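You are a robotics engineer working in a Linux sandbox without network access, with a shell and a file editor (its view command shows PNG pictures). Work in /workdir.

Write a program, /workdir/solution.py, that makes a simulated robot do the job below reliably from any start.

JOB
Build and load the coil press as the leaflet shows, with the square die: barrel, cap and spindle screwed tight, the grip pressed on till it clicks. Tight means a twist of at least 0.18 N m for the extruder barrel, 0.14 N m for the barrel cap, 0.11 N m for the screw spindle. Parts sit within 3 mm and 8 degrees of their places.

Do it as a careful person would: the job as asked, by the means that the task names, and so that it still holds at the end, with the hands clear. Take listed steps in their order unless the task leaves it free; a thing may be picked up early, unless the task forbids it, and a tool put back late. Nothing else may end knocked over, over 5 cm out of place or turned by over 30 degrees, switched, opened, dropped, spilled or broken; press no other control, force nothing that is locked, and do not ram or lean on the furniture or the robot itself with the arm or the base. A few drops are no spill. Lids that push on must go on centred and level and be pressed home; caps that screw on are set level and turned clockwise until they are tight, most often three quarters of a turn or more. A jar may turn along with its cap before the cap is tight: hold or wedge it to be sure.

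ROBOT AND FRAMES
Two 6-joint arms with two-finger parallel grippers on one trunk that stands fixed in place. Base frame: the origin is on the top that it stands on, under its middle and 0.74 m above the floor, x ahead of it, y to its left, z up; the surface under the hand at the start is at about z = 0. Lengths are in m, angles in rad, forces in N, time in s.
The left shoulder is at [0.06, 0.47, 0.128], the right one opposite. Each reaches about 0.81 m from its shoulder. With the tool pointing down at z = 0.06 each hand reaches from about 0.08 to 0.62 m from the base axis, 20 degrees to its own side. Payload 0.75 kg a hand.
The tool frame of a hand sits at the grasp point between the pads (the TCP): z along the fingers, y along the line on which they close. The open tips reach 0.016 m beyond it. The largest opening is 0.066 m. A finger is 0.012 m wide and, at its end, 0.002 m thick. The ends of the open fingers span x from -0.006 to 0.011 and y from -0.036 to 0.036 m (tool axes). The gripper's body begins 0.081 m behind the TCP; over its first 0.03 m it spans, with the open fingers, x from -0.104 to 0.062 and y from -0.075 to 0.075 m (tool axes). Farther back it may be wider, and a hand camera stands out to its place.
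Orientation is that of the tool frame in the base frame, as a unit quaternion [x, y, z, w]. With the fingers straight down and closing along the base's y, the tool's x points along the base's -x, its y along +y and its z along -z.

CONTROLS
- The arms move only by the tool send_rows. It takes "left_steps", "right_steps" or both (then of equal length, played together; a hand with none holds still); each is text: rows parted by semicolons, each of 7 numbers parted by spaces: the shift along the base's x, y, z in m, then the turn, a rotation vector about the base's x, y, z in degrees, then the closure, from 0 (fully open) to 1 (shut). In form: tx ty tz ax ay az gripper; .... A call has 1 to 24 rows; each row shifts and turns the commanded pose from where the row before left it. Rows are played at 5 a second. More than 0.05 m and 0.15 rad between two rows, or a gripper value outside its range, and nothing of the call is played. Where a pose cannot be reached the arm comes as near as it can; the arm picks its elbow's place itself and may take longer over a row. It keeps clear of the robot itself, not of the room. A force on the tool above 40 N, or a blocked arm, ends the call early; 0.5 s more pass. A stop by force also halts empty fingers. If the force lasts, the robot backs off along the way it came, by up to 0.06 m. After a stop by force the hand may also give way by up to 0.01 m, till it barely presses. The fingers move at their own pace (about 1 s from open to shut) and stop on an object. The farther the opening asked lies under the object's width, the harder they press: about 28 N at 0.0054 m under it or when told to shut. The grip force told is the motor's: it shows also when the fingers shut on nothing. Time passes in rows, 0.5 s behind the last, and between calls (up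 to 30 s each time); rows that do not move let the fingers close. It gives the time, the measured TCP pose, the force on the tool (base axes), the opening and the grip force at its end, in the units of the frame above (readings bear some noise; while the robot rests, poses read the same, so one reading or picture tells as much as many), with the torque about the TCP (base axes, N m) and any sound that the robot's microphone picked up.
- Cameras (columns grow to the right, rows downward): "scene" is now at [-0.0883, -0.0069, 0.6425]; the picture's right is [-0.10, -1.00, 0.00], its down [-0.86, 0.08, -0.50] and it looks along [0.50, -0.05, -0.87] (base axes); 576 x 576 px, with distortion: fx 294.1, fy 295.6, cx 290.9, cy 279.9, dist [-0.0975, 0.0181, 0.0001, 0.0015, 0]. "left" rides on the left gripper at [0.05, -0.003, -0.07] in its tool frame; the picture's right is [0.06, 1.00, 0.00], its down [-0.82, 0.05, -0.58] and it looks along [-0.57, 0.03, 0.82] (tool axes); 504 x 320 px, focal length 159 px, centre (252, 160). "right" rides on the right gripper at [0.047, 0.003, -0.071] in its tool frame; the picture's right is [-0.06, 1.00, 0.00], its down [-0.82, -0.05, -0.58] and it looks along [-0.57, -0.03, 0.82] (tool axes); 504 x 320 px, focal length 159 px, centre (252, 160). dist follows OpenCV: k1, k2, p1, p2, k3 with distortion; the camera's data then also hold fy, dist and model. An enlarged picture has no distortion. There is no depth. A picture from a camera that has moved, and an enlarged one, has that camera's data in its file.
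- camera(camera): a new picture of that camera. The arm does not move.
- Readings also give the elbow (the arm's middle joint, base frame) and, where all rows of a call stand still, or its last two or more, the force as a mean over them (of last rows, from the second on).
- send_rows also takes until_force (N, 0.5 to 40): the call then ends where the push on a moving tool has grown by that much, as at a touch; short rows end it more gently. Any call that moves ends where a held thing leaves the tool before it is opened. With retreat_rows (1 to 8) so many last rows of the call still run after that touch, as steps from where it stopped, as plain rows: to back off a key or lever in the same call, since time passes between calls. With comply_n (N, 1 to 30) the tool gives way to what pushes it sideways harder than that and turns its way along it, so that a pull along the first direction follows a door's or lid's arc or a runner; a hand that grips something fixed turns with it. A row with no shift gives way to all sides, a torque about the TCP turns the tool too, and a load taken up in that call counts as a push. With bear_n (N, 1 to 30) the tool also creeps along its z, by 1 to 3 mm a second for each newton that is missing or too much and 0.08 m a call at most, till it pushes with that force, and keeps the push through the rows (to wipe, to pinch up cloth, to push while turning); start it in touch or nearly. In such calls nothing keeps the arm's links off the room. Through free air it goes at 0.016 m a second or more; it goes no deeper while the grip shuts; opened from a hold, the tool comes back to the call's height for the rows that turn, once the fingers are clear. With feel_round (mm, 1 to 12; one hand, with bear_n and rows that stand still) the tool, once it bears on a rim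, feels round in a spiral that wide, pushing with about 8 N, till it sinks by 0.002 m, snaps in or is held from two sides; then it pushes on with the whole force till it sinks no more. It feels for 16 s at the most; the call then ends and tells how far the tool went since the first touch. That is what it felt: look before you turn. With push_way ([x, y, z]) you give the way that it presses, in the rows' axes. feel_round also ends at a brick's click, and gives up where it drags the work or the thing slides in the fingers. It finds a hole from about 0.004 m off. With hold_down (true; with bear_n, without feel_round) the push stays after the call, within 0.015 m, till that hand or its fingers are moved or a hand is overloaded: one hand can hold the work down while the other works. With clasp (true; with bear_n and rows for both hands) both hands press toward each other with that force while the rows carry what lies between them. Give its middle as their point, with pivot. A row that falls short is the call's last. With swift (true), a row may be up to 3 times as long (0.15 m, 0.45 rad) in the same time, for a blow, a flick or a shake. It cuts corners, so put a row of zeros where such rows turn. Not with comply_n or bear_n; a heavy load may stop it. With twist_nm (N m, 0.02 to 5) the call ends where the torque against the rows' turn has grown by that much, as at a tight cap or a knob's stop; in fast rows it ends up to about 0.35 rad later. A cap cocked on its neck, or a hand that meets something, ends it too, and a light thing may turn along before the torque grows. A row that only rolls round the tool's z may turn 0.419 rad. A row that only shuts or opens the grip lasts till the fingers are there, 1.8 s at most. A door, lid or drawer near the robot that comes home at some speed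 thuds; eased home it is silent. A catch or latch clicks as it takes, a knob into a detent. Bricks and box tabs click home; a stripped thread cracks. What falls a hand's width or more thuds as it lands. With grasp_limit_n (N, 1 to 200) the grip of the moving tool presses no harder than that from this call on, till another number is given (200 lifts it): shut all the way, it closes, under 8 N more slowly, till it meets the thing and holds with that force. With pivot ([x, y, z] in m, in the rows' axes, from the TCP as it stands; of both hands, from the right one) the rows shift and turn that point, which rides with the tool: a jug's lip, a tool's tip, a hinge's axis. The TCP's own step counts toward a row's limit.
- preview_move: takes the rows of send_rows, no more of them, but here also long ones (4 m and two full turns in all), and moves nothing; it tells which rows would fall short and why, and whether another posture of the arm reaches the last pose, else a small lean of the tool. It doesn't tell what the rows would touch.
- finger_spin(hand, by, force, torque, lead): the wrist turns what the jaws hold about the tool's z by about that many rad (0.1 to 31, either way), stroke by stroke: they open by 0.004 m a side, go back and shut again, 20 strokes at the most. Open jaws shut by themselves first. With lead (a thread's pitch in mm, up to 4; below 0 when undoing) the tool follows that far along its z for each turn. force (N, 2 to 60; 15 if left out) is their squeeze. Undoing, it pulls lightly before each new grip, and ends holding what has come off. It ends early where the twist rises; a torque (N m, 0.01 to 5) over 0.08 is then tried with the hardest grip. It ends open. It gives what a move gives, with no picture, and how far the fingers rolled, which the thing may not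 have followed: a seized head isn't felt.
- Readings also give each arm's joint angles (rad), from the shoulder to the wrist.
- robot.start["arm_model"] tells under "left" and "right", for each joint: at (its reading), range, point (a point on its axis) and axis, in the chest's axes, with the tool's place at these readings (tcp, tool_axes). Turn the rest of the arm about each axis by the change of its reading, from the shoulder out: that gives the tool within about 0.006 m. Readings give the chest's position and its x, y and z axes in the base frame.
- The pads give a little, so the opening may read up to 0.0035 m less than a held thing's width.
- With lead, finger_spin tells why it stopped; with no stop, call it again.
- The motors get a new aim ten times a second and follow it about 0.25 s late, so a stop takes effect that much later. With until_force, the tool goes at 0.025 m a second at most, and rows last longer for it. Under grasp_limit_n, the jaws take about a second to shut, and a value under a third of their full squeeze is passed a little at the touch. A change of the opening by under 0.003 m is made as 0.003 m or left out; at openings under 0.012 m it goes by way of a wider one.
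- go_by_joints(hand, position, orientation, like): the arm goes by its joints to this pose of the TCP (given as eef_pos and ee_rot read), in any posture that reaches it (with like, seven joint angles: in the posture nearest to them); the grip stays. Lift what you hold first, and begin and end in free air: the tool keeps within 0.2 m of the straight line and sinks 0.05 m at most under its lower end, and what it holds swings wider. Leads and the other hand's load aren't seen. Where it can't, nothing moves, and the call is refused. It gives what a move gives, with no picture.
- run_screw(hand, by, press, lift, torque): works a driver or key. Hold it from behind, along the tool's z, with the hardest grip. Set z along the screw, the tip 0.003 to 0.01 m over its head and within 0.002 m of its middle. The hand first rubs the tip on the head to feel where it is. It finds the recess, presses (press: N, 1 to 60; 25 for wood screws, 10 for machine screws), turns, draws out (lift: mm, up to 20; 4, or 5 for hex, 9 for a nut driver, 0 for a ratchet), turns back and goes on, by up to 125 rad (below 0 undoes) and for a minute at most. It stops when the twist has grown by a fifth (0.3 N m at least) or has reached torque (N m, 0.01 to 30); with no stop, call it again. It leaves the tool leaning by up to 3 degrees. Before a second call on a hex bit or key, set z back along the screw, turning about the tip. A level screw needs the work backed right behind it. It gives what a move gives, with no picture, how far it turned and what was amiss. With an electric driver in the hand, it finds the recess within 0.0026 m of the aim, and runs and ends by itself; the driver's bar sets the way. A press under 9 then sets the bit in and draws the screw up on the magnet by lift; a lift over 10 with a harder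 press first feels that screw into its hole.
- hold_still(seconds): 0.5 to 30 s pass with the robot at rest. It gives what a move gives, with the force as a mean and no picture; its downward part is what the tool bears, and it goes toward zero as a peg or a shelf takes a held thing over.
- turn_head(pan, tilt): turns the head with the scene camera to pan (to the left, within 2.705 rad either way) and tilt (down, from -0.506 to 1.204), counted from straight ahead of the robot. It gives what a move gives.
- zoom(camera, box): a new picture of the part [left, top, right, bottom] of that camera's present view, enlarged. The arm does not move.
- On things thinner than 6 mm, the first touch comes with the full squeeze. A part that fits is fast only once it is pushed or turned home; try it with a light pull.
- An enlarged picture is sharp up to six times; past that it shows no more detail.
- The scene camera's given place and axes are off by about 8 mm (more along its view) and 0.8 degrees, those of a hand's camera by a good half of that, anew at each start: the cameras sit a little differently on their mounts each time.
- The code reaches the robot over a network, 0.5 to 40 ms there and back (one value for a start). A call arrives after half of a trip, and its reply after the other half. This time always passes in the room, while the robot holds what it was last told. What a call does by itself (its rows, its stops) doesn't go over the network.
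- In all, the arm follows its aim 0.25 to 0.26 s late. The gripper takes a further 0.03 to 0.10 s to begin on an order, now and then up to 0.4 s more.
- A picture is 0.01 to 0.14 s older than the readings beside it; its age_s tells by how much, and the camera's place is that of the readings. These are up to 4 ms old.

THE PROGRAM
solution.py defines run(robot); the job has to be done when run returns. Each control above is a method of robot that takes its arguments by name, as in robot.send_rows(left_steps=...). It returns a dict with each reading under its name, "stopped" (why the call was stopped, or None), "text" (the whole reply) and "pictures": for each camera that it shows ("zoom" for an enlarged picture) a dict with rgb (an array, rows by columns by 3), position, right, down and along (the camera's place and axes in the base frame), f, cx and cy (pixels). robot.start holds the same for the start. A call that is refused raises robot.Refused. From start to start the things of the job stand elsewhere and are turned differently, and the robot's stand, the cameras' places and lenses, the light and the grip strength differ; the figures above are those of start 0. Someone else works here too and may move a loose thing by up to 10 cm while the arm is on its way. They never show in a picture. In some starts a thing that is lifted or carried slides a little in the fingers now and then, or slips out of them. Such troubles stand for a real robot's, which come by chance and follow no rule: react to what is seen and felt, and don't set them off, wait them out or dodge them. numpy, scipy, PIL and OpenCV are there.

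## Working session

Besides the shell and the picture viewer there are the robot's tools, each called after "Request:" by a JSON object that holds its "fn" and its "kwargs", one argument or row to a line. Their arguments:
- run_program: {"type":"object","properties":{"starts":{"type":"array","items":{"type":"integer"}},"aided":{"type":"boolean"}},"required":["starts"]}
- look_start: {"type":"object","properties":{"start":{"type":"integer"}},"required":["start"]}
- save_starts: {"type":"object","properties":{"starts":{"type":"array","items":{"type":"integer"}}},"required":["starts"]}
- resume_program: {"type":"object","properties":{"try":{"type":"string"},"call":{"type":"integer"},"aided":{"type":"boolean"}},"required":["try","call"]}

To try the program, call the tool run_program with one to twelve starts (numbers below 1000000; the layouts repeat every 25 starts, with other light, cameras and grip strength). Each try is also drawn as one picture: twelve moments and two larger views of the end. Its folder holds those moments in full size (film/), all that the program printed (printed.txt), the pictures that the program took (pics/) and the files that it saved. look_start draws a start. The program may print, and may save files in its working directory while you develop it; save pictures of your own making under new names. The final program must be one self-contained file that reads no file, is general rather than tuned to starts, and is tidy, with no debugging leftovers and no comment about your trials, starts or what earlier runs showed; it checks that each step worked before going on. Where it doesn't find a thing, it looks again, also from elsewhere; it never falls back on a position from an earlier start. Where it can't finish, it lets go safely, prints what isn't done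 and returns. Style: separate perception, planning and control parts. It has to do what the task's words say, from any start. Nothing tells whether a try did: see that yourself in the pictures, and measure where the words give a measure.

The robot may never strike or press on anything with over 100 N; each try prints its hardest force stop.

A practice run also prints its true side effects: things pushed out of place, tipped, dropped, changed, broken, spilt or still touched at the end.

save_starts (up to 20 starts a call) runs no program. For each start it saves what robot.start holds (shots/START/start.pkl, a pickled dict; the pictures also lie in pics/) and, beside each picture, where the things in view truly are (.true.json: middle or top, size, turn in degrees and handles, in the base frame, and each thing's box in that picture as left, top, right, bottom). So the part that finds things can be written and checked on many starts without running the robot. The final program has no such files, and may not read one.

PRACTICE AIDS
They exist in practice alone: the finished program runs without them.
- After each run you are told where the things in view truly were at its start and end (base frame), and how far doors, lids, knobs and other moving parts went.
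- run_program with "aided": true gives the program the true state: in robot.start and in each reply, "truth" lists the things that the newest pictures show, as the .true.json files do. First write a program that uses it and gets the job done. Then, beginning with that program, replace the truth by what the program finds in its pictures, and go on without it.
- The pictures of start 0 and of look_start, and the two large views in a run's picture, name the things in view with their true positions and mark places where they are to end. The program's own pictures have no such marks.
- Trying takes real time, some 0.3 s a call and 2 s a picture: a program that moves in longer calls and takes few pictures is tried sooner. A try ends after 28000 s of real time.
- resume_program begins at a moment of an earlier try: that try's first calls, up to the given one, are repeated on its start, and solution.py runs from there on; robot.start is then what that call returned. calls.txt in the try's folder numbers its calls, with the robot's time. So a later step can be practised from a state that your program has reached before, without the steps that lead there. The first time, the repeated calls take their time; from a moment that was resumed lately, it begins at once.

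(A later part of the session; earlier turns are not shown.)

```bash
cd /workdir && ls && wc -l src/p*_*.py && cat src/p0_head.py src/p1_models.py
```

```text
build.py
cr.py
ed.py
exp
grid.py
jl.py
lg.py
mk.sh
mont.py
pics
runs
shots
sl.py
solution.py
src
start0
tab.py
tr.sh
view
   115 src/p0_head.py
   265 src/p1_models.py
   483 src/p2_vision.py
   421 src/p3_planning.py
   227 src/p4_control.py
   337 src/p5_job.py
   318 src/p6_build.py
  2166 total
"""Builds and loads the coil press as its leaflet shows.

Parts of this file: geometry, part models, perception, planning, control, the job.
Lengths are in m and angles in rad, except in the part models, which are in mm.
"""
from dataclasses import dataclass, replace
from functools import cached_property
from itertools import product

import cv2
import numpy as np
from scipy.optimize import least_squares
from scipy.spatial.distance import cdist
from scipy.spatial.transform import Rotation


class Trouble(Exception):
    """A step did not work out; the message says what was seen or felt."""


# ======================================================================================
# Geometry
# ======================================================================================

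X, Y, Z = np.eye(3)


def rot(vector):
    return Rotation.from_rotvec(vector).as_matrix()


def rotvec(matrix):
    return Rotation.from_matrix(matrix).as_rotvec()


def rot_y(angle):
    c, s = np.cos(angle), np.sin(angle)
    return np.array([[c, 0, s], [0, 1, 0], [-s, 0, c]])


def rot_z(angle):
    c, s = np.cos(angle), np.sin(angle)
    return np.array([[c, -s, 0], [s, c, 0], [0, 0, 1]])


def norm(vector):
    return float(np.linalg.norm(vector))


def unit(vector):
    return np.asarray(vector, float) / (norm(vector) + 1e-12)


def wrap(angle, period=2 * np.pi):
    return (angle + period / 2) % period - period / 2


def angle_between(a, b):
    return float(np.arccos(np.clip(unit(a) @ unit(b), -1, 1)))


def turn_onto(a, b):
    """The least rotation that takes direction a to direction b."""
    axis = np.cross(a, b)
    if norm(axis) < 1e-9:
        axis = np.cross(a, X if abs(unit(a)[0]) < 0.9 else Y)
    return rot(unit(axis) * angle_between(a, b))


def around(count, start=0.0):
    return start + np.arange(count) * 2 * np.pi / count


def heading(azimuth):
    return np.array([np.cos(azimuth), np.sin(azimuth), 0.0])


class Pose:
    """A rigid transform: rotation R, then shift p."""

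    def __init__(self, R=None, p=(0, 0, 0)):
        self.R = np.eye(3) if R is None else R
        self.p = np.array(p, float)

    def __matmul__(self, other):
        return Pose(self.R @ other.R, self.p + self.R @ other.p)

    def __call__(self, points):
        return np.asarray(points) @ self.R.T + self.p

    @property
    def inv(self):
        return Pose(self.R.T, -self.R.T @ self.p)

    @property
    def axis(self):
        return self.R[:, 2]

    @property
    def yaw(self):
        return float(np.arctan2(self.R[1, 0], self.R[0, 0]))

    def at(self, height):
        """The point that far along the pose's own z."""
        return self.p + height * self.axis

    def shifted(self, shift):
        return Pose(self.R, self.p + shift)

    def turned(self, R, about):
        return Pose(R @ self.R, about + R @ (self.p - about))

    def toward(self, other, share):
        return Pose(rot(share * rotvec(other.R @ self.R.T)) @ self.R,
                    self.p + share * (other.p - self.p))


# ======================================================================================
# Part models (mm; origin on the axis at the lower end, z up as built in)
# ======================================================================================

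class Shape:
    """A body of tubes and boxes, with the edges that a picture of it shows.

    tubes: (z0, z1, inner radius, outer radius); boxes: (low corner, high corner);
    circles: (z, radius); ribs: circles that show only from close by;
    flanks: (z0, z1, radius) of outlines; lines: (end, end);
    screen: another shape in the same frame that may hide these edges.
    """

    def __init__(self, tubes=(), boxes=(), circles=(), ribs=(), flanks=(), lines=(), screen=None):
        self.screen = screen
        self.ribs = np.reshape(ribs, (-1, 2)) / 1000
        self.tubes = np.reshape(tubes, (-1, 4)) / 1000
        self.boxes = np.reshape(boxes, (-1, 2, 3)) / 1000
        self.circles = np.reshape(circles, (-1, 2)) / 1000
        self.flanks = np.reshape(flanks, (-1, 3)) / 1000
        self.lines = np.reshape(lines, (-1, 2, 3)) / 1000

    def contains(self, points, skin=0.0003):
        radius, z = np.hypot(points[..., 0], points[..., 1]), points[..., 2]
        inside = np.zeros(z.shape, bool)
        for z0, z1, inner, outer in self.tubes:
            inside |= ((z > z0 + skin) & (z < z1 - skin) & (radius < outer - skin)
                       & (radius >= (inner + skin if inner else 0)))
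        for low, high in self.boxes:
            inside |= ((points > low + skin) & (points < high - skin)).all(-1)
        return inside | self.screen.contains(points) if self.screen else inside

    def distance(self, points):
        """Signed distance of points from the body, its bores counted as filled."""
        radius, z = np.hypot(points[:, 0], points[:, 1]), points[:, 2]
        excess = [np.column_stack([radius - outer, np.maximum(z0 - z, z - z1)])
                  for z0, z1, _, outer in self.tubes]
        excess += [np.maximum(low - points, points - high) for low, high in self.boxes]
        return np.min([np.linalg.norm(np.maximum(e, 0), axis=1) + np.minimum(e.max(1), 0)
                       for e in excess], axis=0)

    def edges(self, eye, step, close=False):
        """Points and tangents of the edges that can be seen from the point eye."""
        points, tangents, lines = [], [], list(self.lines)
        for z, radius in [*self.circles, *self.ribs] if close else self.circles:
            a = around(max(8, int(2 * np.pi * radius / step)))
            points.append(np.column_stack([radius * np.cos(a), radius * np.sin(a), z + 0 * a]))
            tangents.append(np.column_stack([-np.sin(a), np.cos(a), 0 * a]))
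        for z0, z1, radius in self.flanks:
            spread = np.arccos(radius / max(np.hypot(eye[0], eye[1]), radius))
            for side in (-spread, spread) if spread > 0.2 else ():
                foot = radius * heading(np.arctan2(eye[1], eye[0]) + side)
                lines.append((foot + z0 * Z, foot + z1 * Z))
        for a, b in lines:
            count = max(2, int(norm(b - a) / step))
            points.append(a + np.outer((np.arange(count) + 0.5) / count, b - a))
            tangents.append(np.tile(unit(b - a), (count, 1)))
        points, tangents = np.vstack(points), np.vstack(tangents)
        rays = eye - points
        rays /= np.linalg.norm(rays, axis=1, keepdims=True)
        reach = 0.0008 * 1.16 ** np.arange(34)
        seen = ~self.contains(points[:, None] + rays[:, None] * reach[:, None]).any(1)
        return points[seen], tangents[seen]

    @cached_property
    def hull(self):
        """Points that span the body."""
        points = [outer * heading(a) + z * Z for z0, z1, _, outer in self.tubes
                  for z in (z0, z1) for a in around(16)]
        points += [(x, y, z) for box in self.boxes
                   for x in box[:, 0] for y in box[:, 1] for z in box[:, 2]]
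        return np.array(points)

    @cached_property
    def bounds(self):
        return self.hull.min(0), self.hull.max(0)

    @cached_property
    def core(self):
        """Points well inside the tubes: from any side they show the body's colour."""
        return np.array([(0.65 * outer + 0.35 * inner) * heading(a) + (z0 + k * (z1 - z0)) * Z
                         for z0, z1, inner, outer in self.tubes
                         for k in (0.25, 0.75) for a in around(8, k)])


class Heap:
    """Cloths on the table, as mounds over the covered cells of a grid."""

    def __init__(self, covered, cell):
        covered = covered.astype(np.uint8)
        outside, inside = (cv2.distanceTransform(m, cv2.DIST_L2, 5) for m in (1 - covered, covered))
        self.beyond, self.cell = (outside - inside) * cell, cell
        self.bounds = np.zeros(3), np.array([*np.multiply(covered.shape, cell), 0.065])
        self.give = 0.004       # how deep the hand may brush into them

    def distance(self, points):
        cells = np.clip((points[:, :2] / self.cell).astype(int), 0, np.subtract(self.beyond.shape, 1))
        beyond = self.beyond[cells[:, 0], cells[:, 1]]
        slope = 0.8 * (points[:, 2] - 0.015) + 0.6 * beyond
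        return np.max([beyond, slope, points[:, 2] - self.bounds[1][2]], axis=0) + self.give


def stacked(layers, screens=()):
    """One shape out of (shape, height in m) pairs on a common axis, screened by further ones."""
    def gather(name, upward):
        return 1000 * np.concatenate([getattr(shape, name) + height * np.array(upward)
                                      for shape, height in layers])

    return Shape(gather("tubes", (1, 1, 0, 0)), gather("boxes", Z), gather("circles", (1, 0)),
                 gather("ribs", (1, 0)), gather("flanks", (1, 1, 0)), gather("lines", Z),
                 stacked(screens) if screens else None)


def rectangle(x, y, z):
    corners = [(-x, -y, z), (x, -y, z), (x, y, z), (-x, y, z)]
    return list(zip(corners, corners[1:] + corners[:1]))


def block(x, y, z):
    """An upright box with its origin in the middle of its foot."""
    posts = [((a, b, 0), (a, b, z)) for a in (-x, x) for b in (-y, y)]
    return Shape(boxes=[((-x, -y, 0), (x, y, z))],
                 lines=rectangle(x, y, 0) + rectangle(x, y, z) + posts)


def slug(height, chamfer, bands=()):
    low, high, face = chamfer, height - chamfer, 16 - chamfer
    return Shape(tubes=[(0, height, 0, face), (low, high, 0, 16)], flanks=[(low, high, 16)],
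                 circles=[(0, face), (height, face)] + [(z, 16) for z in (low, high, *bands)])


@dataclass(frozen=True)
class Thread:
    pitch: float            # m
    tight: float            # the twist that counts as tight, N m
    squeeze: float          # a grip that slips only well beyond that twist, N


@dataclass(frozen=True, eq=False)
class Part:
    name: str
    colour: str
    shape: Shape
    width: float = 0        # between the fingers when it is held (m, like the next four)
    hold: float = 0         # height of the finger tips on it then
    entry: float = 0        # height over the stand's foot at which its lower end enters
    seat: float = 0         # the same once it is built in
    sink: float = 0         # how far the hand goes down past the entry
    tip: float = 0          # tilt that leads it in; below 0 if it goes over the part beneath
    squeeze: float = 200    # most that the grip may press, N
    thread: Thread = None
    two_way: bool = False   # either end may be the top

    @property
    def height(self):
        return float(self.shape.bounds[1][2])

    @property
    def stands(self):
        """Whether it rests on its end when loose."""
        return self.height < 0.05

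    @property
    def lies(self):
        """Whether it can rest on its side."""
        return self.height > 0.6 * self.width > 0.01

    def middle(self, pose):
        return pose.at(self.height / 2)


STAND = Part("stand", "brass", Shape(
    tubes=[(41, 50, 11.8, 35), (50, 64.9, 11.8, 21.5), (64.9, 68, 19.1, 21.6)],
    boxes=[((-75, -55, 0), (75, 55, 13.5)), ((32, -24.5, 0), (46, 24.5, 49)),
           ((-46, -24.5, 0), (-32, 24.5, 49))],
    circles=[(68, 21.57), (68, 19.13), (64.9, 11.84), (64.9, 19.13), (50, 35), (41, 35),
             (50, 21.4)]))
RING = Part("sealing ring", "red", Shape(
    tubes=[(0, 4.9, 22.3, 28)], circles=[(4.9, 28), (4.9, 22.3), (0, 28), (0, 22.3)]),
    0.0057, 0.002, 0.068, 0.050, tip=-0.32, squeeze=20, two_way=True)
DIE = Part("square die", "brass", Shape(
    tubes=[(0, 9, 0, 18.5)], circles=[(9, 18.5), (0, 18.5)], lines=rectangle(6.7, 6.7, 9)),
    0.037, 0.004, 0.068, 0.065, 0.005, 0.15, two_way=True)
BARREL = Part("extruder barrel", "steel", Shape(
    tubes=[(0, 23, 22.1, 26.8), (19, 95, 17.3, 21)], flanks=[(0, 23, 27.1), (23, 85, 21)],
    circles=[(0, 26.9), (0, 22.1), (23, 26.9), (23, 21), (95, 21), (95, 17.3)]),
    0.042, 0.040, 0.068, 0.0545, 0.01, -0.14, thread=Thread(0.003, 0.18, 18))
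RED_PLUG = Part("terracotta clay plug", "clay", slug(24, 2),
                0.032, 0.012, 0.150, 0.074, 0.011, 0.15, two_way=True)
WHITE_PLUG = Part("white clay plug", "white", slug(24, 2),
                  0.032, 0.012, 0.150, 0.098, 0.011, 0.15, two_way=True)
PISTON = Part("extruder piston", "blue", slug(20, 1.6, (8.4, 11.6)),
              0.032, 0.010, 0.150, 0.122, 0.009, 0.15, two_way=True)
CAP = Part("barrel cap", "brass", Shape(
    tubes=[(0, 22, 6.4, 26.5)], flanks=[(0, 22, 26.7)], circles=[(22, 26.5), (22, 6.4), (0, 26.5)]),
    0.053, 0.0055, 0.150, 0.138, 0.01, -0.14, thread=Thread(0.003, 0.14, 16))
SPINDLE = Part("screw spindle", "steel", Shape(
    tubes=[(0, 4, 0, 2.4), (3.2, 50, 0, 5.2), (50.2, 64, 0, 13.7), (50.2, 78, 0, 4.9)],
    circles=[(0, 2.5), (50.6, 13.6), (63.5, 13.6), (77.7, 4.2)],
    flanks=[(4, 48, 5.5), (51, 63, 14), (64, 76.5, 5)],
    ribs=[(z + 3.97 * i, radius) for i in range(11) for z, radius in ((3.2, 5.1), (5.1, 5.87))]),
    0.028, 0.0505, 0.160, 0.142, 0.01, thread=Thread(0.004, 0.11, 26))
GRIP = Part("black hand grip", "black", Shape(
    tubes=[(2, 18, 0, 27.6), (0, 20, 0, 25.9)], circles=[(20, 26.1), (0, 26.1)],
    flanks=[(3, 17, 28.5)]), 0.056, 0.0045, 0.220, 0.2035, 0.016, -0.1)
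CHARGE = [RED_PLUG, WHITE_PLUG, PISTON]     # these slide down the barrel
ORDER = [RING, DIE, BARREL, *CHARGE, CAP, SPINDLE, GRIP]

BOARD = Part("ware board", None, block(340, 130, 12))
BLOCK = Part("wooden block", "wood", Shape(
    tubes=[(0, 28, 6, 20)], boxes=[((-20, -20, 0), (20, 20, 28))], circles=[(28, 6.5)],
    lines=1000 * block(20, 20, 28).lines), 0.05)
ROUND_DIE = Part("round die", "steel", Shape(
    tubes=[(0, 9, 0, 18.5)], circles=[(9, 18.5), (0, 18.5), (9, 6.5)]), 0.037)
STRAP_DIE = Part("strap die", "black", Shape(
    tubes=[(0, 9, 0, 18.5)], circles=[(9, 18.5), (0, 18.5)]), 0.037)
BYSTANDERS = [BLOCK, ROUND_DIE, STRAP_DIE]
RAILS = {part: Part("rails", None, block(26, 26, 8)) for part in (RING, DIE)}
LEAFLET = Part("leaflet", None, Shape(
    boxes=[((-215, -100 + i * 16.5, 0), (215, -72 + i * 16.5, 27 + i * 27)) for i in range(10)]))
LEAFLET_EDGES = Shape(
    boxes=[((-210, -96, 0), (210, 96, 0.1))],
    lines=rectangle(210, 96, 3) + [((-210, 57, 264), (210, 57, 264))]
    + [((x, -96, 3), (x, 57, 264)) for x in (-210, 210)])
MAST = Part("camera mast", None, Shape(tubes=[(0, 700, 0, 30), (0, 40, 0, 52)]))

# A finger's cross sections in the tool frame: z, lowest and highest x, and the inner and
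# outer y beyond half of the opening.
FINGER = np.array([(16, -1.3, 8.6, 0, 1.8), (8, -4, 10.2, 0.7, 5.3), (-2, -7.5, 12.2, 1.7, 9.7),
                   (-15, -12, 14.9, 3, 15.3), (-30, -17, 17, 4.4, 28),
                   (-45, -22.5, 19, 5.8, 42), (-60, -28, 21, 7, 42)]) / 1000
PINCH = np.array([0.0036, 0, 0.012])    # midway between the pads
TIPS = np.array([(-0.006, 0, 0.016), (0.011, 0, 0.016)])    # what a finger's end touches with


def finger_points(opening, side):
    return np.array([(x, side * (opening / 2 + y), z) for z, *across in FINGER
                     for x in across[:2] for y in across[2:]])


def finger_outline(opening):
    """The edges of both fingers as the hand's camera sees them."""
    corners = np.array([(8.6, 0.03, 15.97), (-1.26, -0.1, 15.58), (-20.65, 5.38, -40),
                        (8.64, 1.6, 15.97), (14.89, 15.31, -15)]) + 500 * opening * Y
    lines = corners[[(0, 1), (1, 2), (3, 4), (0, 3)],]
    return Shape(boxes=[((0, 0, 0), (0.1, 0.1, 0.1))], lines=[*lines, *lines * [1, -1, 1]])


def ends(part, pose):
    """A part's pose, also seen from its other end if that may be the top."""
    return [pose, pose @ Pose(rot_y(np.pi), part.height * Z)][:1 + part.two_way]


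def attitudes(part, middle):
    """Poses in which a loose part may rest with its middle at a point."""
    axes = []
    if part is not SPINDLE:
        axes += [Z] + [unit(Z + 0.45 * heading(a)) for a in around(8) if part in ORDER]
    if part.lies:
        axes += [unit(heading(a) + rise * Z) for a in around(24)[:12 if part.two_way else 24]
                 for rise in {BARREL: (-0.08,), SPINDLE: (0, 0.2)}.get(part, (0,))]
    return [Pose(turn_onto(Z, axis) @ rot_z(yaw), middle - axis * part.height / 2)
            for axis in axes for yaw in (around(5) / 4 if len(part.shape.lines) else [0])]
```

```bash
cd /workdir && cat src/p3_planning.py
```

```text
# ======================================================================================
# Planning
# ======================================================================================

JOINTS = [0, 1, 3, 4, 5, 6]     # the readings list a third joint that these arms lack
LIMIT_MARGINS = np.array([0.17, 0.06, 0.17, 0.17, 0.17, 0.17])
DETOUR = 6                      # the cost of having to lay a part down once more
HOVER = 0.04                    # height from which the hand comes down on a thing


class Chain:
    """Kinematics of one arm: waist, shoulder, elbow and a spherical wrist."""

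    def __init__(self, start, hand):
        model = start["arm_model"][hand]
        points = np.array(model["point"]) + start["chest position"]
        at = np.array(model["at"])[JOINTS]
        self.limits = np.array(model["range"])[JOINTS]
        self.sense = np.sign(model["axis"][0][2])
        self.shoulder = points[1]
        upper = points[3] - points[1]
        self.upper, self.fore = norm(upper), norm(points[5] - points[3])
        self.hand = norm(np.add(model["tcp"], start["chest position"]) - points[5])
        self.crook = np.arctan2(upper @ heading(self.sense * at[0]), upper[2]) - at[1]

    def links(self, q):
        """The elbow's place, the wrist's place and the tool's pose."""
        waist = rot_z(self.sense * q[0])
        elbow = self.shoulder + waist @ rot_y(q[1] + self.crook)[:, 2] * self.upper
        forearm = waist @ rot_y(q[1] + q[2])
        wrist = elbow + forearm[:, 2] * self.fore
        R = forearm @ rot_z(self.sense * q[3]) @ rot_y(q[4]) @ rot_z(self.sense * q[5])
        return elbow, wrist, Pose(R, wrist + R[:, 2] * self.hand)

    def forward(self, q):
        return self.links(q)[2]

    def jacobian(self, q, point):
        """How a point of the tool frame shifts, and the tool turns, with each joint."""
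        tool = self.forward(q)
        moved = [self.forward(q + nudge) for nudge in 1e-5 * np.eye(6)]
        return np.array([np.r_[pose(point) - tool(point), rotvec(pose.R @ tool.R.T)]
                         for pose in moved]).T / 1e-5

    def stretch(self, pose):
        """How much of its full length the arm needs for a pose."""
        return norm(pose.at(-self.hand) - self.shoulder) / (self.upper + self.fore)

    def inverse(self, pose):
        """Joint angles for a pose, or as near to it as the arm stretches."""
        wrist = pose.at(-self.hand) - self.shoulder
        azimuth, out, span = np.arctan2(wrist[1], wrist[0]), norm(wrist[:2]), norm(wrist)
        cosine = (self.upper ** 2 + span ** 2 - self.fore ** 2) / (2 * self.upper * span)
        upper = np.arctan2(out, wrist[2]) - np.arccos(np.clip(cosine, -1, 1))
        fore = np.arctan2(out - self.upper * np.sin(upper), wrist[2] - self.upper * np.cos(upper))
        rest = (rot_z(azimuth) @ rot_y(fore)).T @ pose.R
        return np.array([self.sense * azimuth, upper - self.crook, fore - upper + self.crook,
                         self.sense * np.arctan2(rest[1, 2], rest[0, 2]),
                         np.arccos(np.clip(rest[2, 2], -1, 1)),
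                         self.sense * np.arctan2(rest[2, 1], -rest[2, 0])])

    def strain(self, pose):
        """How awkward a pose is: 0 is easy, infinity is out of range or singular."""
        q, stretch = self.inverse(pose), self.stretch(pose)
        room = (np.minimum(q - self.limits[:, 0], self.limits[:, 1] - q) - LIMIT_MARGINS).min()
        if not 0.3 < stretch < 0.985 or room < 0 or q[4] < 0.2:
            return np.inf
        return (12 * max(stretch - 0.87, 0) + 30 * max(stretch - 0.96, 0) + max(0.33 - room, 0)
                + 1.5 * max(0.6 - q[4], 0) + 0.1 * abs(q[3]) + 0.05 * abs(q[5]))

    def dead_band(self, q):
        """Each joint's mean of command minus reading, and half the width of its dead band."""
        _, wrist, tool = self.links(q)
        near, far = np.array([wrist - self.shoulder, tool.p - self.shoulder]) @ heading(self.sense * q[0])
        lever = max(0.525 * near + 0.475 * far - 0.45, -0.25)
        return (np.array([0, -17.1 - 62.4 * lever, -10.6 - 15 * (far - near), 0, 0, 0]) / 1000,
                np.array([2.9, 18.7 + 28.3 * lever, 8.5, 1.8, 2.8, 3.3]) / 1000)

    def facing(self, point, lean=0.0, roll=0.0, swing=0.0):
        """A tool pose: pointing down, leant outward (or swung aside from that), rolled."""
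        out = point - self.shoulder
        R = rot_z(np.arctan2(out[1], out[0]) + swing) @ rot_y(np.pi - lean) @ rot_z(roll)
        return Pose(R, point)


def hand_spheres(opening, load=()):
    """The gripper, and the points of what it holds, as rows of x, y, z, radius."""
    body = [(x, y, z) for x in np.linspace(-0.104, 0.062, 8) for y in np.linspace(-0.075, 0.075, 7)
            for z in (-0.081, -0.111) if x > -0.06 or abs(y) < 0.04]
    fingers = np.hstack([np.vstack([TIPS + side * opening / 2 * Y, finger_points(opening, side)])
                         for side in (1, -1)])
    points = np.vstack([fingers.reshape(-1, 3), np.reshape(load, (-1, 3))])
    bulges = [(0.05, 0, -0.07, 0.017), (-0.075, 0, -0.125, 0.035), (0, 0, -0.135, 0.05),
              (0, 0, -0.17, 0.045)]
    return np.vstack([np.column_stack([points, np.zeros(len(points))]),
                      np.column_stack([body, np.full(len(body), 0.003)]), bulges])


def arm_spheres(chain, q, hand):
    elbow, wrist, tool = chain.links(q)
    return np.vstack([np.column_stack([tool(hand[:, :3]), hand[:, 3]]),
                      np.linspace([*wrist, 0.045], [*elbow, 0.068], 9),
                      np.linspace([*elbow, 0.068], [*chain.shoulder, 0.068], 7)[1:-2]])


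class World:
    """Where everything stands, as far as it is known."""

    def __init__(self):
        self.places = {}        # pose of each loose or built-in part, and of the fixtures
        self.built = []

    def press(self):
        """The shape of the press's top parts as built so far, in the stand's frame."""
        layers = [STAND, *self.built]
        drawn = [part for part in layers if part is STAND or part.thread][-2:]
        return stacked([(part.shape, part.seat) for part in drawn],
                       [(part.shape, part.seat) for part in layers if part not in drawn])

    def floor(self, points, margin=0.0):
        """The height of the table or the board under points, the board widened by a margin."""
        local = np.abs(self.places[BOARD].inv(points))
        return BOARD.height * (local < BOARD.shape.bounds[1] + margin)[..., :2].all(-1)

    def rested(self, part, pose, eye, leeway):
        """A sighted pose, moved along the line of sight until it rests on the floor, within a leeway."""
        if (np.abs(self.places[STAND].inv(part.middle(pose))[:2]) < STAND.shape.bounds[1][:2]).all():
            return pose
        points, sight = pose(part.shape.hull), part.middle(pose) - eye
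        sunk = (self.floor(points, -0.006) - points[:, 2]).max()
        raised = (points[:, 2] - self.floor(points, 0.006)).min()
        lift = max(sunk - leeway / 2, 0) - max(raised - leeway - 0.009 * (part in RAILS), 0)
        return pose.shifted(lift * sight / min(sight[2], -0.5 * norm(sight)))

    def neighbours(self, part):
        """The small things so near a loose part that they may be in the fingers' way."""
        outline = self.places[part](part.shape.hull)
        return [other for other, pose in self.places.items()
                if other in ORDER + BYSTANDERS and other not in [part, *self.built]
                and other.shape.distance(pose.inv(outline)).min() < 0.03]

    def move_press(self, stand):
        self.places[STAND] = stand
        self.places.update({part: stand.shifted(part.seat * Z) for part in self.built})

    def clearance(self, spheres, ignore=(), table=True):
        """The least gap, up to 0.1, between the spheres and any thing not ignored."""
        points, radii = spheres[:, :3], spheres[:, 3]
        gap = min(float((points[:, 2] - radii).min()), 0.1) if table else 0.1
        for thing, pose in self.places.items():
            if thing not in ignore:
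                local = pose.inv(points)
                low, high = thing.shape.bounds
                near = np.maximum(low - local, local - high).max(1) - radii < gap
                if near.any():
                    gap = min(gap, float((thing.shape.distance(local[near]) - radii[near]).min()))
        return gap


def joint_span(a, b):
    return float((np.abs(b - a) * [2.2, 2.2, 1.6, 1, 1, 0.8]).max())


def grasp(part, azimuth, lean, side=1):
    """A tool pose in a part's frame, leaning from its axis; the ring is taken by its wall."""
    R = rot_z(azimuth) @ rot_y(np.pi - lean)
    height = part.hold - ((TIPS - PINCH) @ R[2]).min()
    return Pose(R, height * Z) @ Pose(p=side * 0.02515 * Y * (part is RING) - PINCH)


def grasps(part, pose):
    """Ways to take a part from above: a cost, its pose with x turned downhill, a grasp of that."""
    leans = np.radians([-90, -78, -65, -50, -35, -20, 0, 15, 24, 32, 40, 46, 52, 56, 60, 66, 77, 90])
    for end in ends(part, pose):
        if end.axis[2] < 0.9:
            end = end @ Pose(rot_z(np.arctan2(-end.R[2, 1], -end.R[2, 0])))
        upright = end.axis[2] > 0.75
        spare = part.height - part.hold - 0.006 if upright and part.stands else 0
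        for azimuth, lean, side in product(around(36 if upright else 72), leans,
                                           (1, -1)[:1 + (part is RING)]):
            way = grasp(part, azimuth, lean, side)
            R = end.R @ way.R
            if R[2, 2] < -0.49 and abs(R[2, 1]) < 0.5:
                cost = 1.5 * abs(R[2, 1]) + 0.4 * np.arccos(-R[2, 2].clip(-1)) + 0.5 * max(way.R[2, 0], 0)
                for rise in np.arange(0, max(spare, 0.001), 0.0039):
                    yield cost + 100 * rise, end, way.shifted(rise * Z)


def bearing(tool):
    """The azimuth that a tool faces, square to the line on which its fingers close."""
    return float(np.arctan2(-tool.R[0, 1], tool.R[1, 1]))


def approach_width(part):
    return min(part.width + 0.016, FULL_OPENING)


@dataclass
class Carry:
    """A way to bring a part from one pose to another in one grasp."""
    cost: float
    source: Pose
    grasp: Pose
    target: Pose


class Planner:
    """Finds postures, routes and grasps for one arm that keep clear of the world."""

    def __init__(self, world, arm):
        self.world, self.arm, self.chain = world, arm, arm.chain
        self.hand = arm.spheres()
        self.settings, self.picks = {}, {}

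    def gap(self, q, hand=None, ignore=()):
        spheres = arm_spheres(self.chain, q, self.hand if hand is None else hand)
        return self.world.clearance(spheres, ignore)

    def route(self, goal):
        """Joint postures that lead to the goal posture, raising the arm where need be."""
        start = self.arm.q
        ends = [(q, min(self.gap(q), 0.025) - 0.003) for q in (start, goal)]

        def clear(a, b, margin):
            return all(self.gap(q) >= min(margin, *(gap + 0.06 * joint_span(q, end)
                                                    for end, gap in ends))
                       for q in np.linspace(a, b, 2 + int(joint_span(a, b) / 0.05)))

        def raised(q, by):
            return np.clip(q + by * np.array([0, -1, 0.2, 0, 0.5, 0]), *self.chain.limits.T)

        lifts = sorted(product((0, 0.12, 0.25, 0.45, 0.7), repeat=2), key=sum)
        detours = [[raised(start, a), raised(goal, b)] for a, b in lifts]
        chance = np.random.default_rng(0)
        for a, b in lifts[3:] * 3:
            via = raised((start + goal) / 2, 0.4) + chance.normal(0, 0.3, 6) * [1, 1, 1, 0, 0, 0]
            detours.append([raised(start, a), via, raised(goal, b)])
        for margin, detour in product((0.025, 0.012, 0.004), detours):
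            corners = [start, *detour, goal]
            if all(clear(a, b, margin) for a, b in zip(corners, corners[1:])):
                return corners[1:]
        raise Trouble(f"the {self.arm.hand} arm has no free way")

    def viewpoints(self, point, distances=(0.085, 0.13, 0.2)):
        """Tool poses from which the hand's camera sees a point well, the easiest first."""
        found = []
        for distance, lean, roll, swing in product(distances, (0, 0.3, 0.6, 0.9),
                                                   np.arange(-3, 4) * 0.85, (0, -0.7, 0.7)):
            tool = self.chain.facing(point, lean, roll, swing) @ Pose(p=(-0.015, 0, -distance))
            askew = angle_between(point - tool(self.arm.mount.p), -Z)
            cost = self.chain.strain(tool) + 0.6 * max(askew - 0.4, 0) + 0.2 * lean + 3 * distance
            if ((lean or not swing) and cost < np.inf and askew < 1.05
                    and self.gap(self.chain.inverse(tool)) > 0.03):
                found.append((cost, tool))
        return [tool for _, tool in sorted(found, key=lambda entry: entry[0])]

    def overviews(self, point):
        """Tool poses from which the hand's camera looks nearly straight down on a point."""
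        found, inward = [], unit((self.chain.shoulder - point) * [1, 1, 0])
        for slant, lean, roll, swing in product((0.1, 0.2, 0.3), (0, 0.3, 0.6, 0.9, 1.1),
                                                np.arange(-6, 7) * 0.45, (0, -0.6, 0.6)):
            R = self.chain.facing(point, lean, roll, swing).R
            tool = Pose(R, point + 0.1 * (Z + slant * inward) - R @ self.arm.mount.p)
            view = self.arm.outlook(tool)
            off_centre = np.abs(2 * view.project(point) / view.size - 1).max()
            cost = self.chain.strain(tool) + 3 * slant + 0.5 * off_centre
            if cost < np.inf and off_centre < 0.7 and self.gap(self.chain.inverse(tool)) > 0.015:
                if self.arm.mask(view, tool).shows(view.project([point]))[0]:
                    found.append((cost, tool))
        return [tool for _, tool in sorted(found, key=lambda entry: entry[0])]

    def vantages(self, tool, shape, pose, level):
        """Poses near a tool pose that show a shape past the load, above all from a level up."""
        aside, found = tool.R[:, 1], []
        for side, back, up in product((0, 0.035, -0.035, 0.065, -0.065), (0, 0.03, 0.06, -0.03),
                                      (0.02, 0.045, 0.07)):
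            near = tool.shifted(side * aside - back * np.cross(aside, Z) + up * Z)
            if self.chain.strain(near) < np.inf and self.gap(self.chain.inverse(near)) > 0.008:
                view = self.arm.mask(self.arm.outlook(near), near)
                points, pixels, _ = edges_in_picture(view, shape, pose, 3)
                shown = view.shows(pixels)
                steep = unit(view.pose.p - [*pose.p[:2], level])[2]
                worth = shown.mean() + np.mean([0, *shown[points[:, 2] > level]]) + min(steep, 0.55)
                found.append((5 * norm(near.p - tool.p) - worth, near))
        return [near for _, near in sorted(found, key=lambda entry: entry[0])]

    def has_room(self, part, tool):
        """Whether the hand can come straight down to a part at this tool pose, and shut."""
        margin = min(part.hold / 2, 0.002)
        hand = np.vstack([hand_spheres(approach_width(part)), hand_spheres(part.width)[:20]])
        return all(self.chain.strain(tool.shifted(up * Z)) < np.inf
                   and self.gap(self.chain.inverse(tool.shifted(up * Z)), hand, [part]) > margin
                   for up in (0, 0.02, HOVER))

    def setting(self, part, way, targets, turn=0.0):
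        """The cost and pose of the easiest target for a part in this grasp, to be turned there."""
        def cost(target):
            tool = target @ way
            key = (turn, *np.round(np.r_[200 * tool.p, 20 * tool.R[:, :2].ravel()]))
            if key not in self.settings:
                tools = [tool.turned(rot_z(-angle), target.p) for angle in {0, turn / 2, turn}]
                strain = max(map(self.chain.strain, tools))
                fits = strain < np.inf and all(self.has_room(part, pose.shifted(0.004 * Z))
                                               for pose in tools)
                self.settings[key] = strain + 0.3 * angle_between(tool.axis, -Z) if fits else np.inf
            return self.settings[key]

        return min(((cost(target), target) for target in targets), key=lambda pair: pair[0],
                   default=(np.inf, None))

    def carry(self, part, source, targets, turn=0.0):
        """The easiest way to take a part to one of the targets(grasp); its cost may be infinite."""
        if source not in self.picks:
            self.picks[source] = sorted(((cost + self.chain.strain(end @ way), end, way)
                                         for cost, end, way in grasps(part, source)),
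                                        key=lambda pick: pick[0])
        best = Carry(np.inf, source, None, None)
        outline = source(part.shape.hull)
        lift = np.clip((self.world.floor(outline) - outline[:, 2]).max(), 0, 0.003) * Z
        for cost, end, way in self.picks[source]:
            if cost + 0.2 >= best.cost:
                break
            setting, target = self.setting(part, way, targets(way), turn)
            if cost + 1.5 * setting < best.cost and self.has_room(part, (end @ way).shifted(lift)):
                best = Carry(cost + 1.5 * setting, end, way, target)
        return best

    def upright(self, point, way):
        """Upright poses at a point that turn a grasp of the part to various bearings."""
        ahead = bearing(self.chain.facing(point))
        return [Pose(rot_z(ahead + swing - bearing(way)), point)
                for swing in np.radians([0, 18, -18, 34, -34, 50, -50, 70, -70, 150, -150])]

    def entries(self, part, way):
        """The poses in which a part in this grasp can begin to enter the press."""
        stand = self.world.places[STAND]
        if part is DIE:
            return [Pose(rot_z(yaw), stand.at(part.entry)) for yaw in around(4, stand.yaw)]
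        return self.upright(stand.at(part.entry), way)

    def delivery(self, part, source):
        """The easiest way to take a part straight to the press, with the camera above its rim."""
        def targets(way):
            return self.entries(part, way) if way.axis[2] < -0.42 else []

        return self.carry(part, source, targets, first_turn(part))

    def unloading(self):
        """A way to set the load down on any free spot, held as it is, whatever its attitude."""
        part, held = self.arm.part, self.arm.held
        for lean, spot in product((0.6, 0.3, 0.9, 0), free_spots(self.world, part, [self.arm])):
            load = self.chain.facing(spot, lean) @ held
            load = load.shifted(spot - [*part.middle(load)[:2], load(part.shape.hull)[:, 2].min()])
            if self.has_room(part, (load @ held.inv).shifted(0.004 * Z)):
                return Carry(0, None, held.inv, load)
        raise Trouble(f"there is no room to put down the {part.name}")

    def stroke(self, part, pose):
        """Lean, first bearing and angle of a long and easy stroke for screwing a part."""
        ahead, found = bearing(self.chain.facing(pose.p)), []
        for lean, half, swing in product(np.radians([15, 24, 32, 40, 48, 56]),
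                                         (0.75, 0.6, 0.45, 0.3), (0, 0.3, -0.3)):
            tools = [Pose(p=pose.p) @ grasp(part, ahead + swing + k * half, lean)
                     for k in (1, 0.5, 0, -0.5, -1)]
            cost = max(map(self.chain.strain, tools)) - 1.5 * half + 0.2 * lean
            found.append((cost, tools, (lean, ahead + swing + half, 2 * half)))
        for cost, tools, stroke in sorted(found, key=lambda entry: entry[0]):
            if cost < np.inf and all(self.has_room(part, tool) for tool in tools):
                return stroke
        raise Trouble(f"the hand has no room to turn the {part.name}")


def first_turn(part):
    """How far a part is turned in the grasp that brought it, so that its thread takes."""
    return 1.0 if part.thread else 0.0


def free_spots(world, part, arms):
    """Places of the board with room for a part, the one that the arms reach best first."""
    board, found = world.places[BOARD], []
    radius = max(part.shape.bounds[1][0], part.height / 2)
    for x, y in product(np.arange(-0.3, 0.301, 0.02), np.arange(-0.11, 0.111, 0.02)):
        spot = board([x, y, BOARD.height])
        room = world.clearance(np.array([[*spot + 0.02 * Z, 0]]), [part, BOARD], False) - radius
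        if room > 0.012 and abs(y) + radius < 0.135:
            reach = max(norm(spot - arm.chain.shoulder) for arm in arms)
            found.append((reach - 1.5 * min(room, 0.045), spot))
    spots = []
    for _, spot in sorted(found, key=lambda entry: entry[0]):
        if all(norm(spot - other) > 0.035 for other in spots):
            spots.append(spot)
    return spots[:10]


def ferrying(world, part, arm, builder):
    """The easiest way for an arm to lay a part where the builder can take it to the press."""
    mover, taker = Planner(world, arm), Planner(world, builder)
    spots = free_spots(world, part, [arm, builder])
    level = Pose(rot_y(np.pi / 2), (-part.height / 2, 0, part.shape.bounds[1][0]))
    choices = [[Pose(p=spot)] for spot in spots if part.stands]
    choices += [[Pose(rot_z(yaw), spot) @ level for yaw in around(12)]
                for spot in spots if part.lies]
    best = Carry(np.inf, None, None, None)
    for count, rests in enumerate(choices):
        if best.cost < 2.2 + 0.4 * count:
            break
        for rest in rests:
            def targets(way):
                return mover.upright(rest.p, way) if rest.axis[2] > 0.9 else [rest]

            if arm.part:
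                cost, target = mover.setting(part, arm.held.inv, targets(arm.held.inv))
                carry = Carry(1.5 * cost, None, arm.held.inv, target)
            else:
                carry = mover.carry(part, world.places[part], targets)
            if carry.cost + 0.5 < best.cost:
                carry.cost += min(taker.delivery(part, rest).cost, DETOUR)
                best = min(best, carry, key=lambda c: c.cost)
    return best
```

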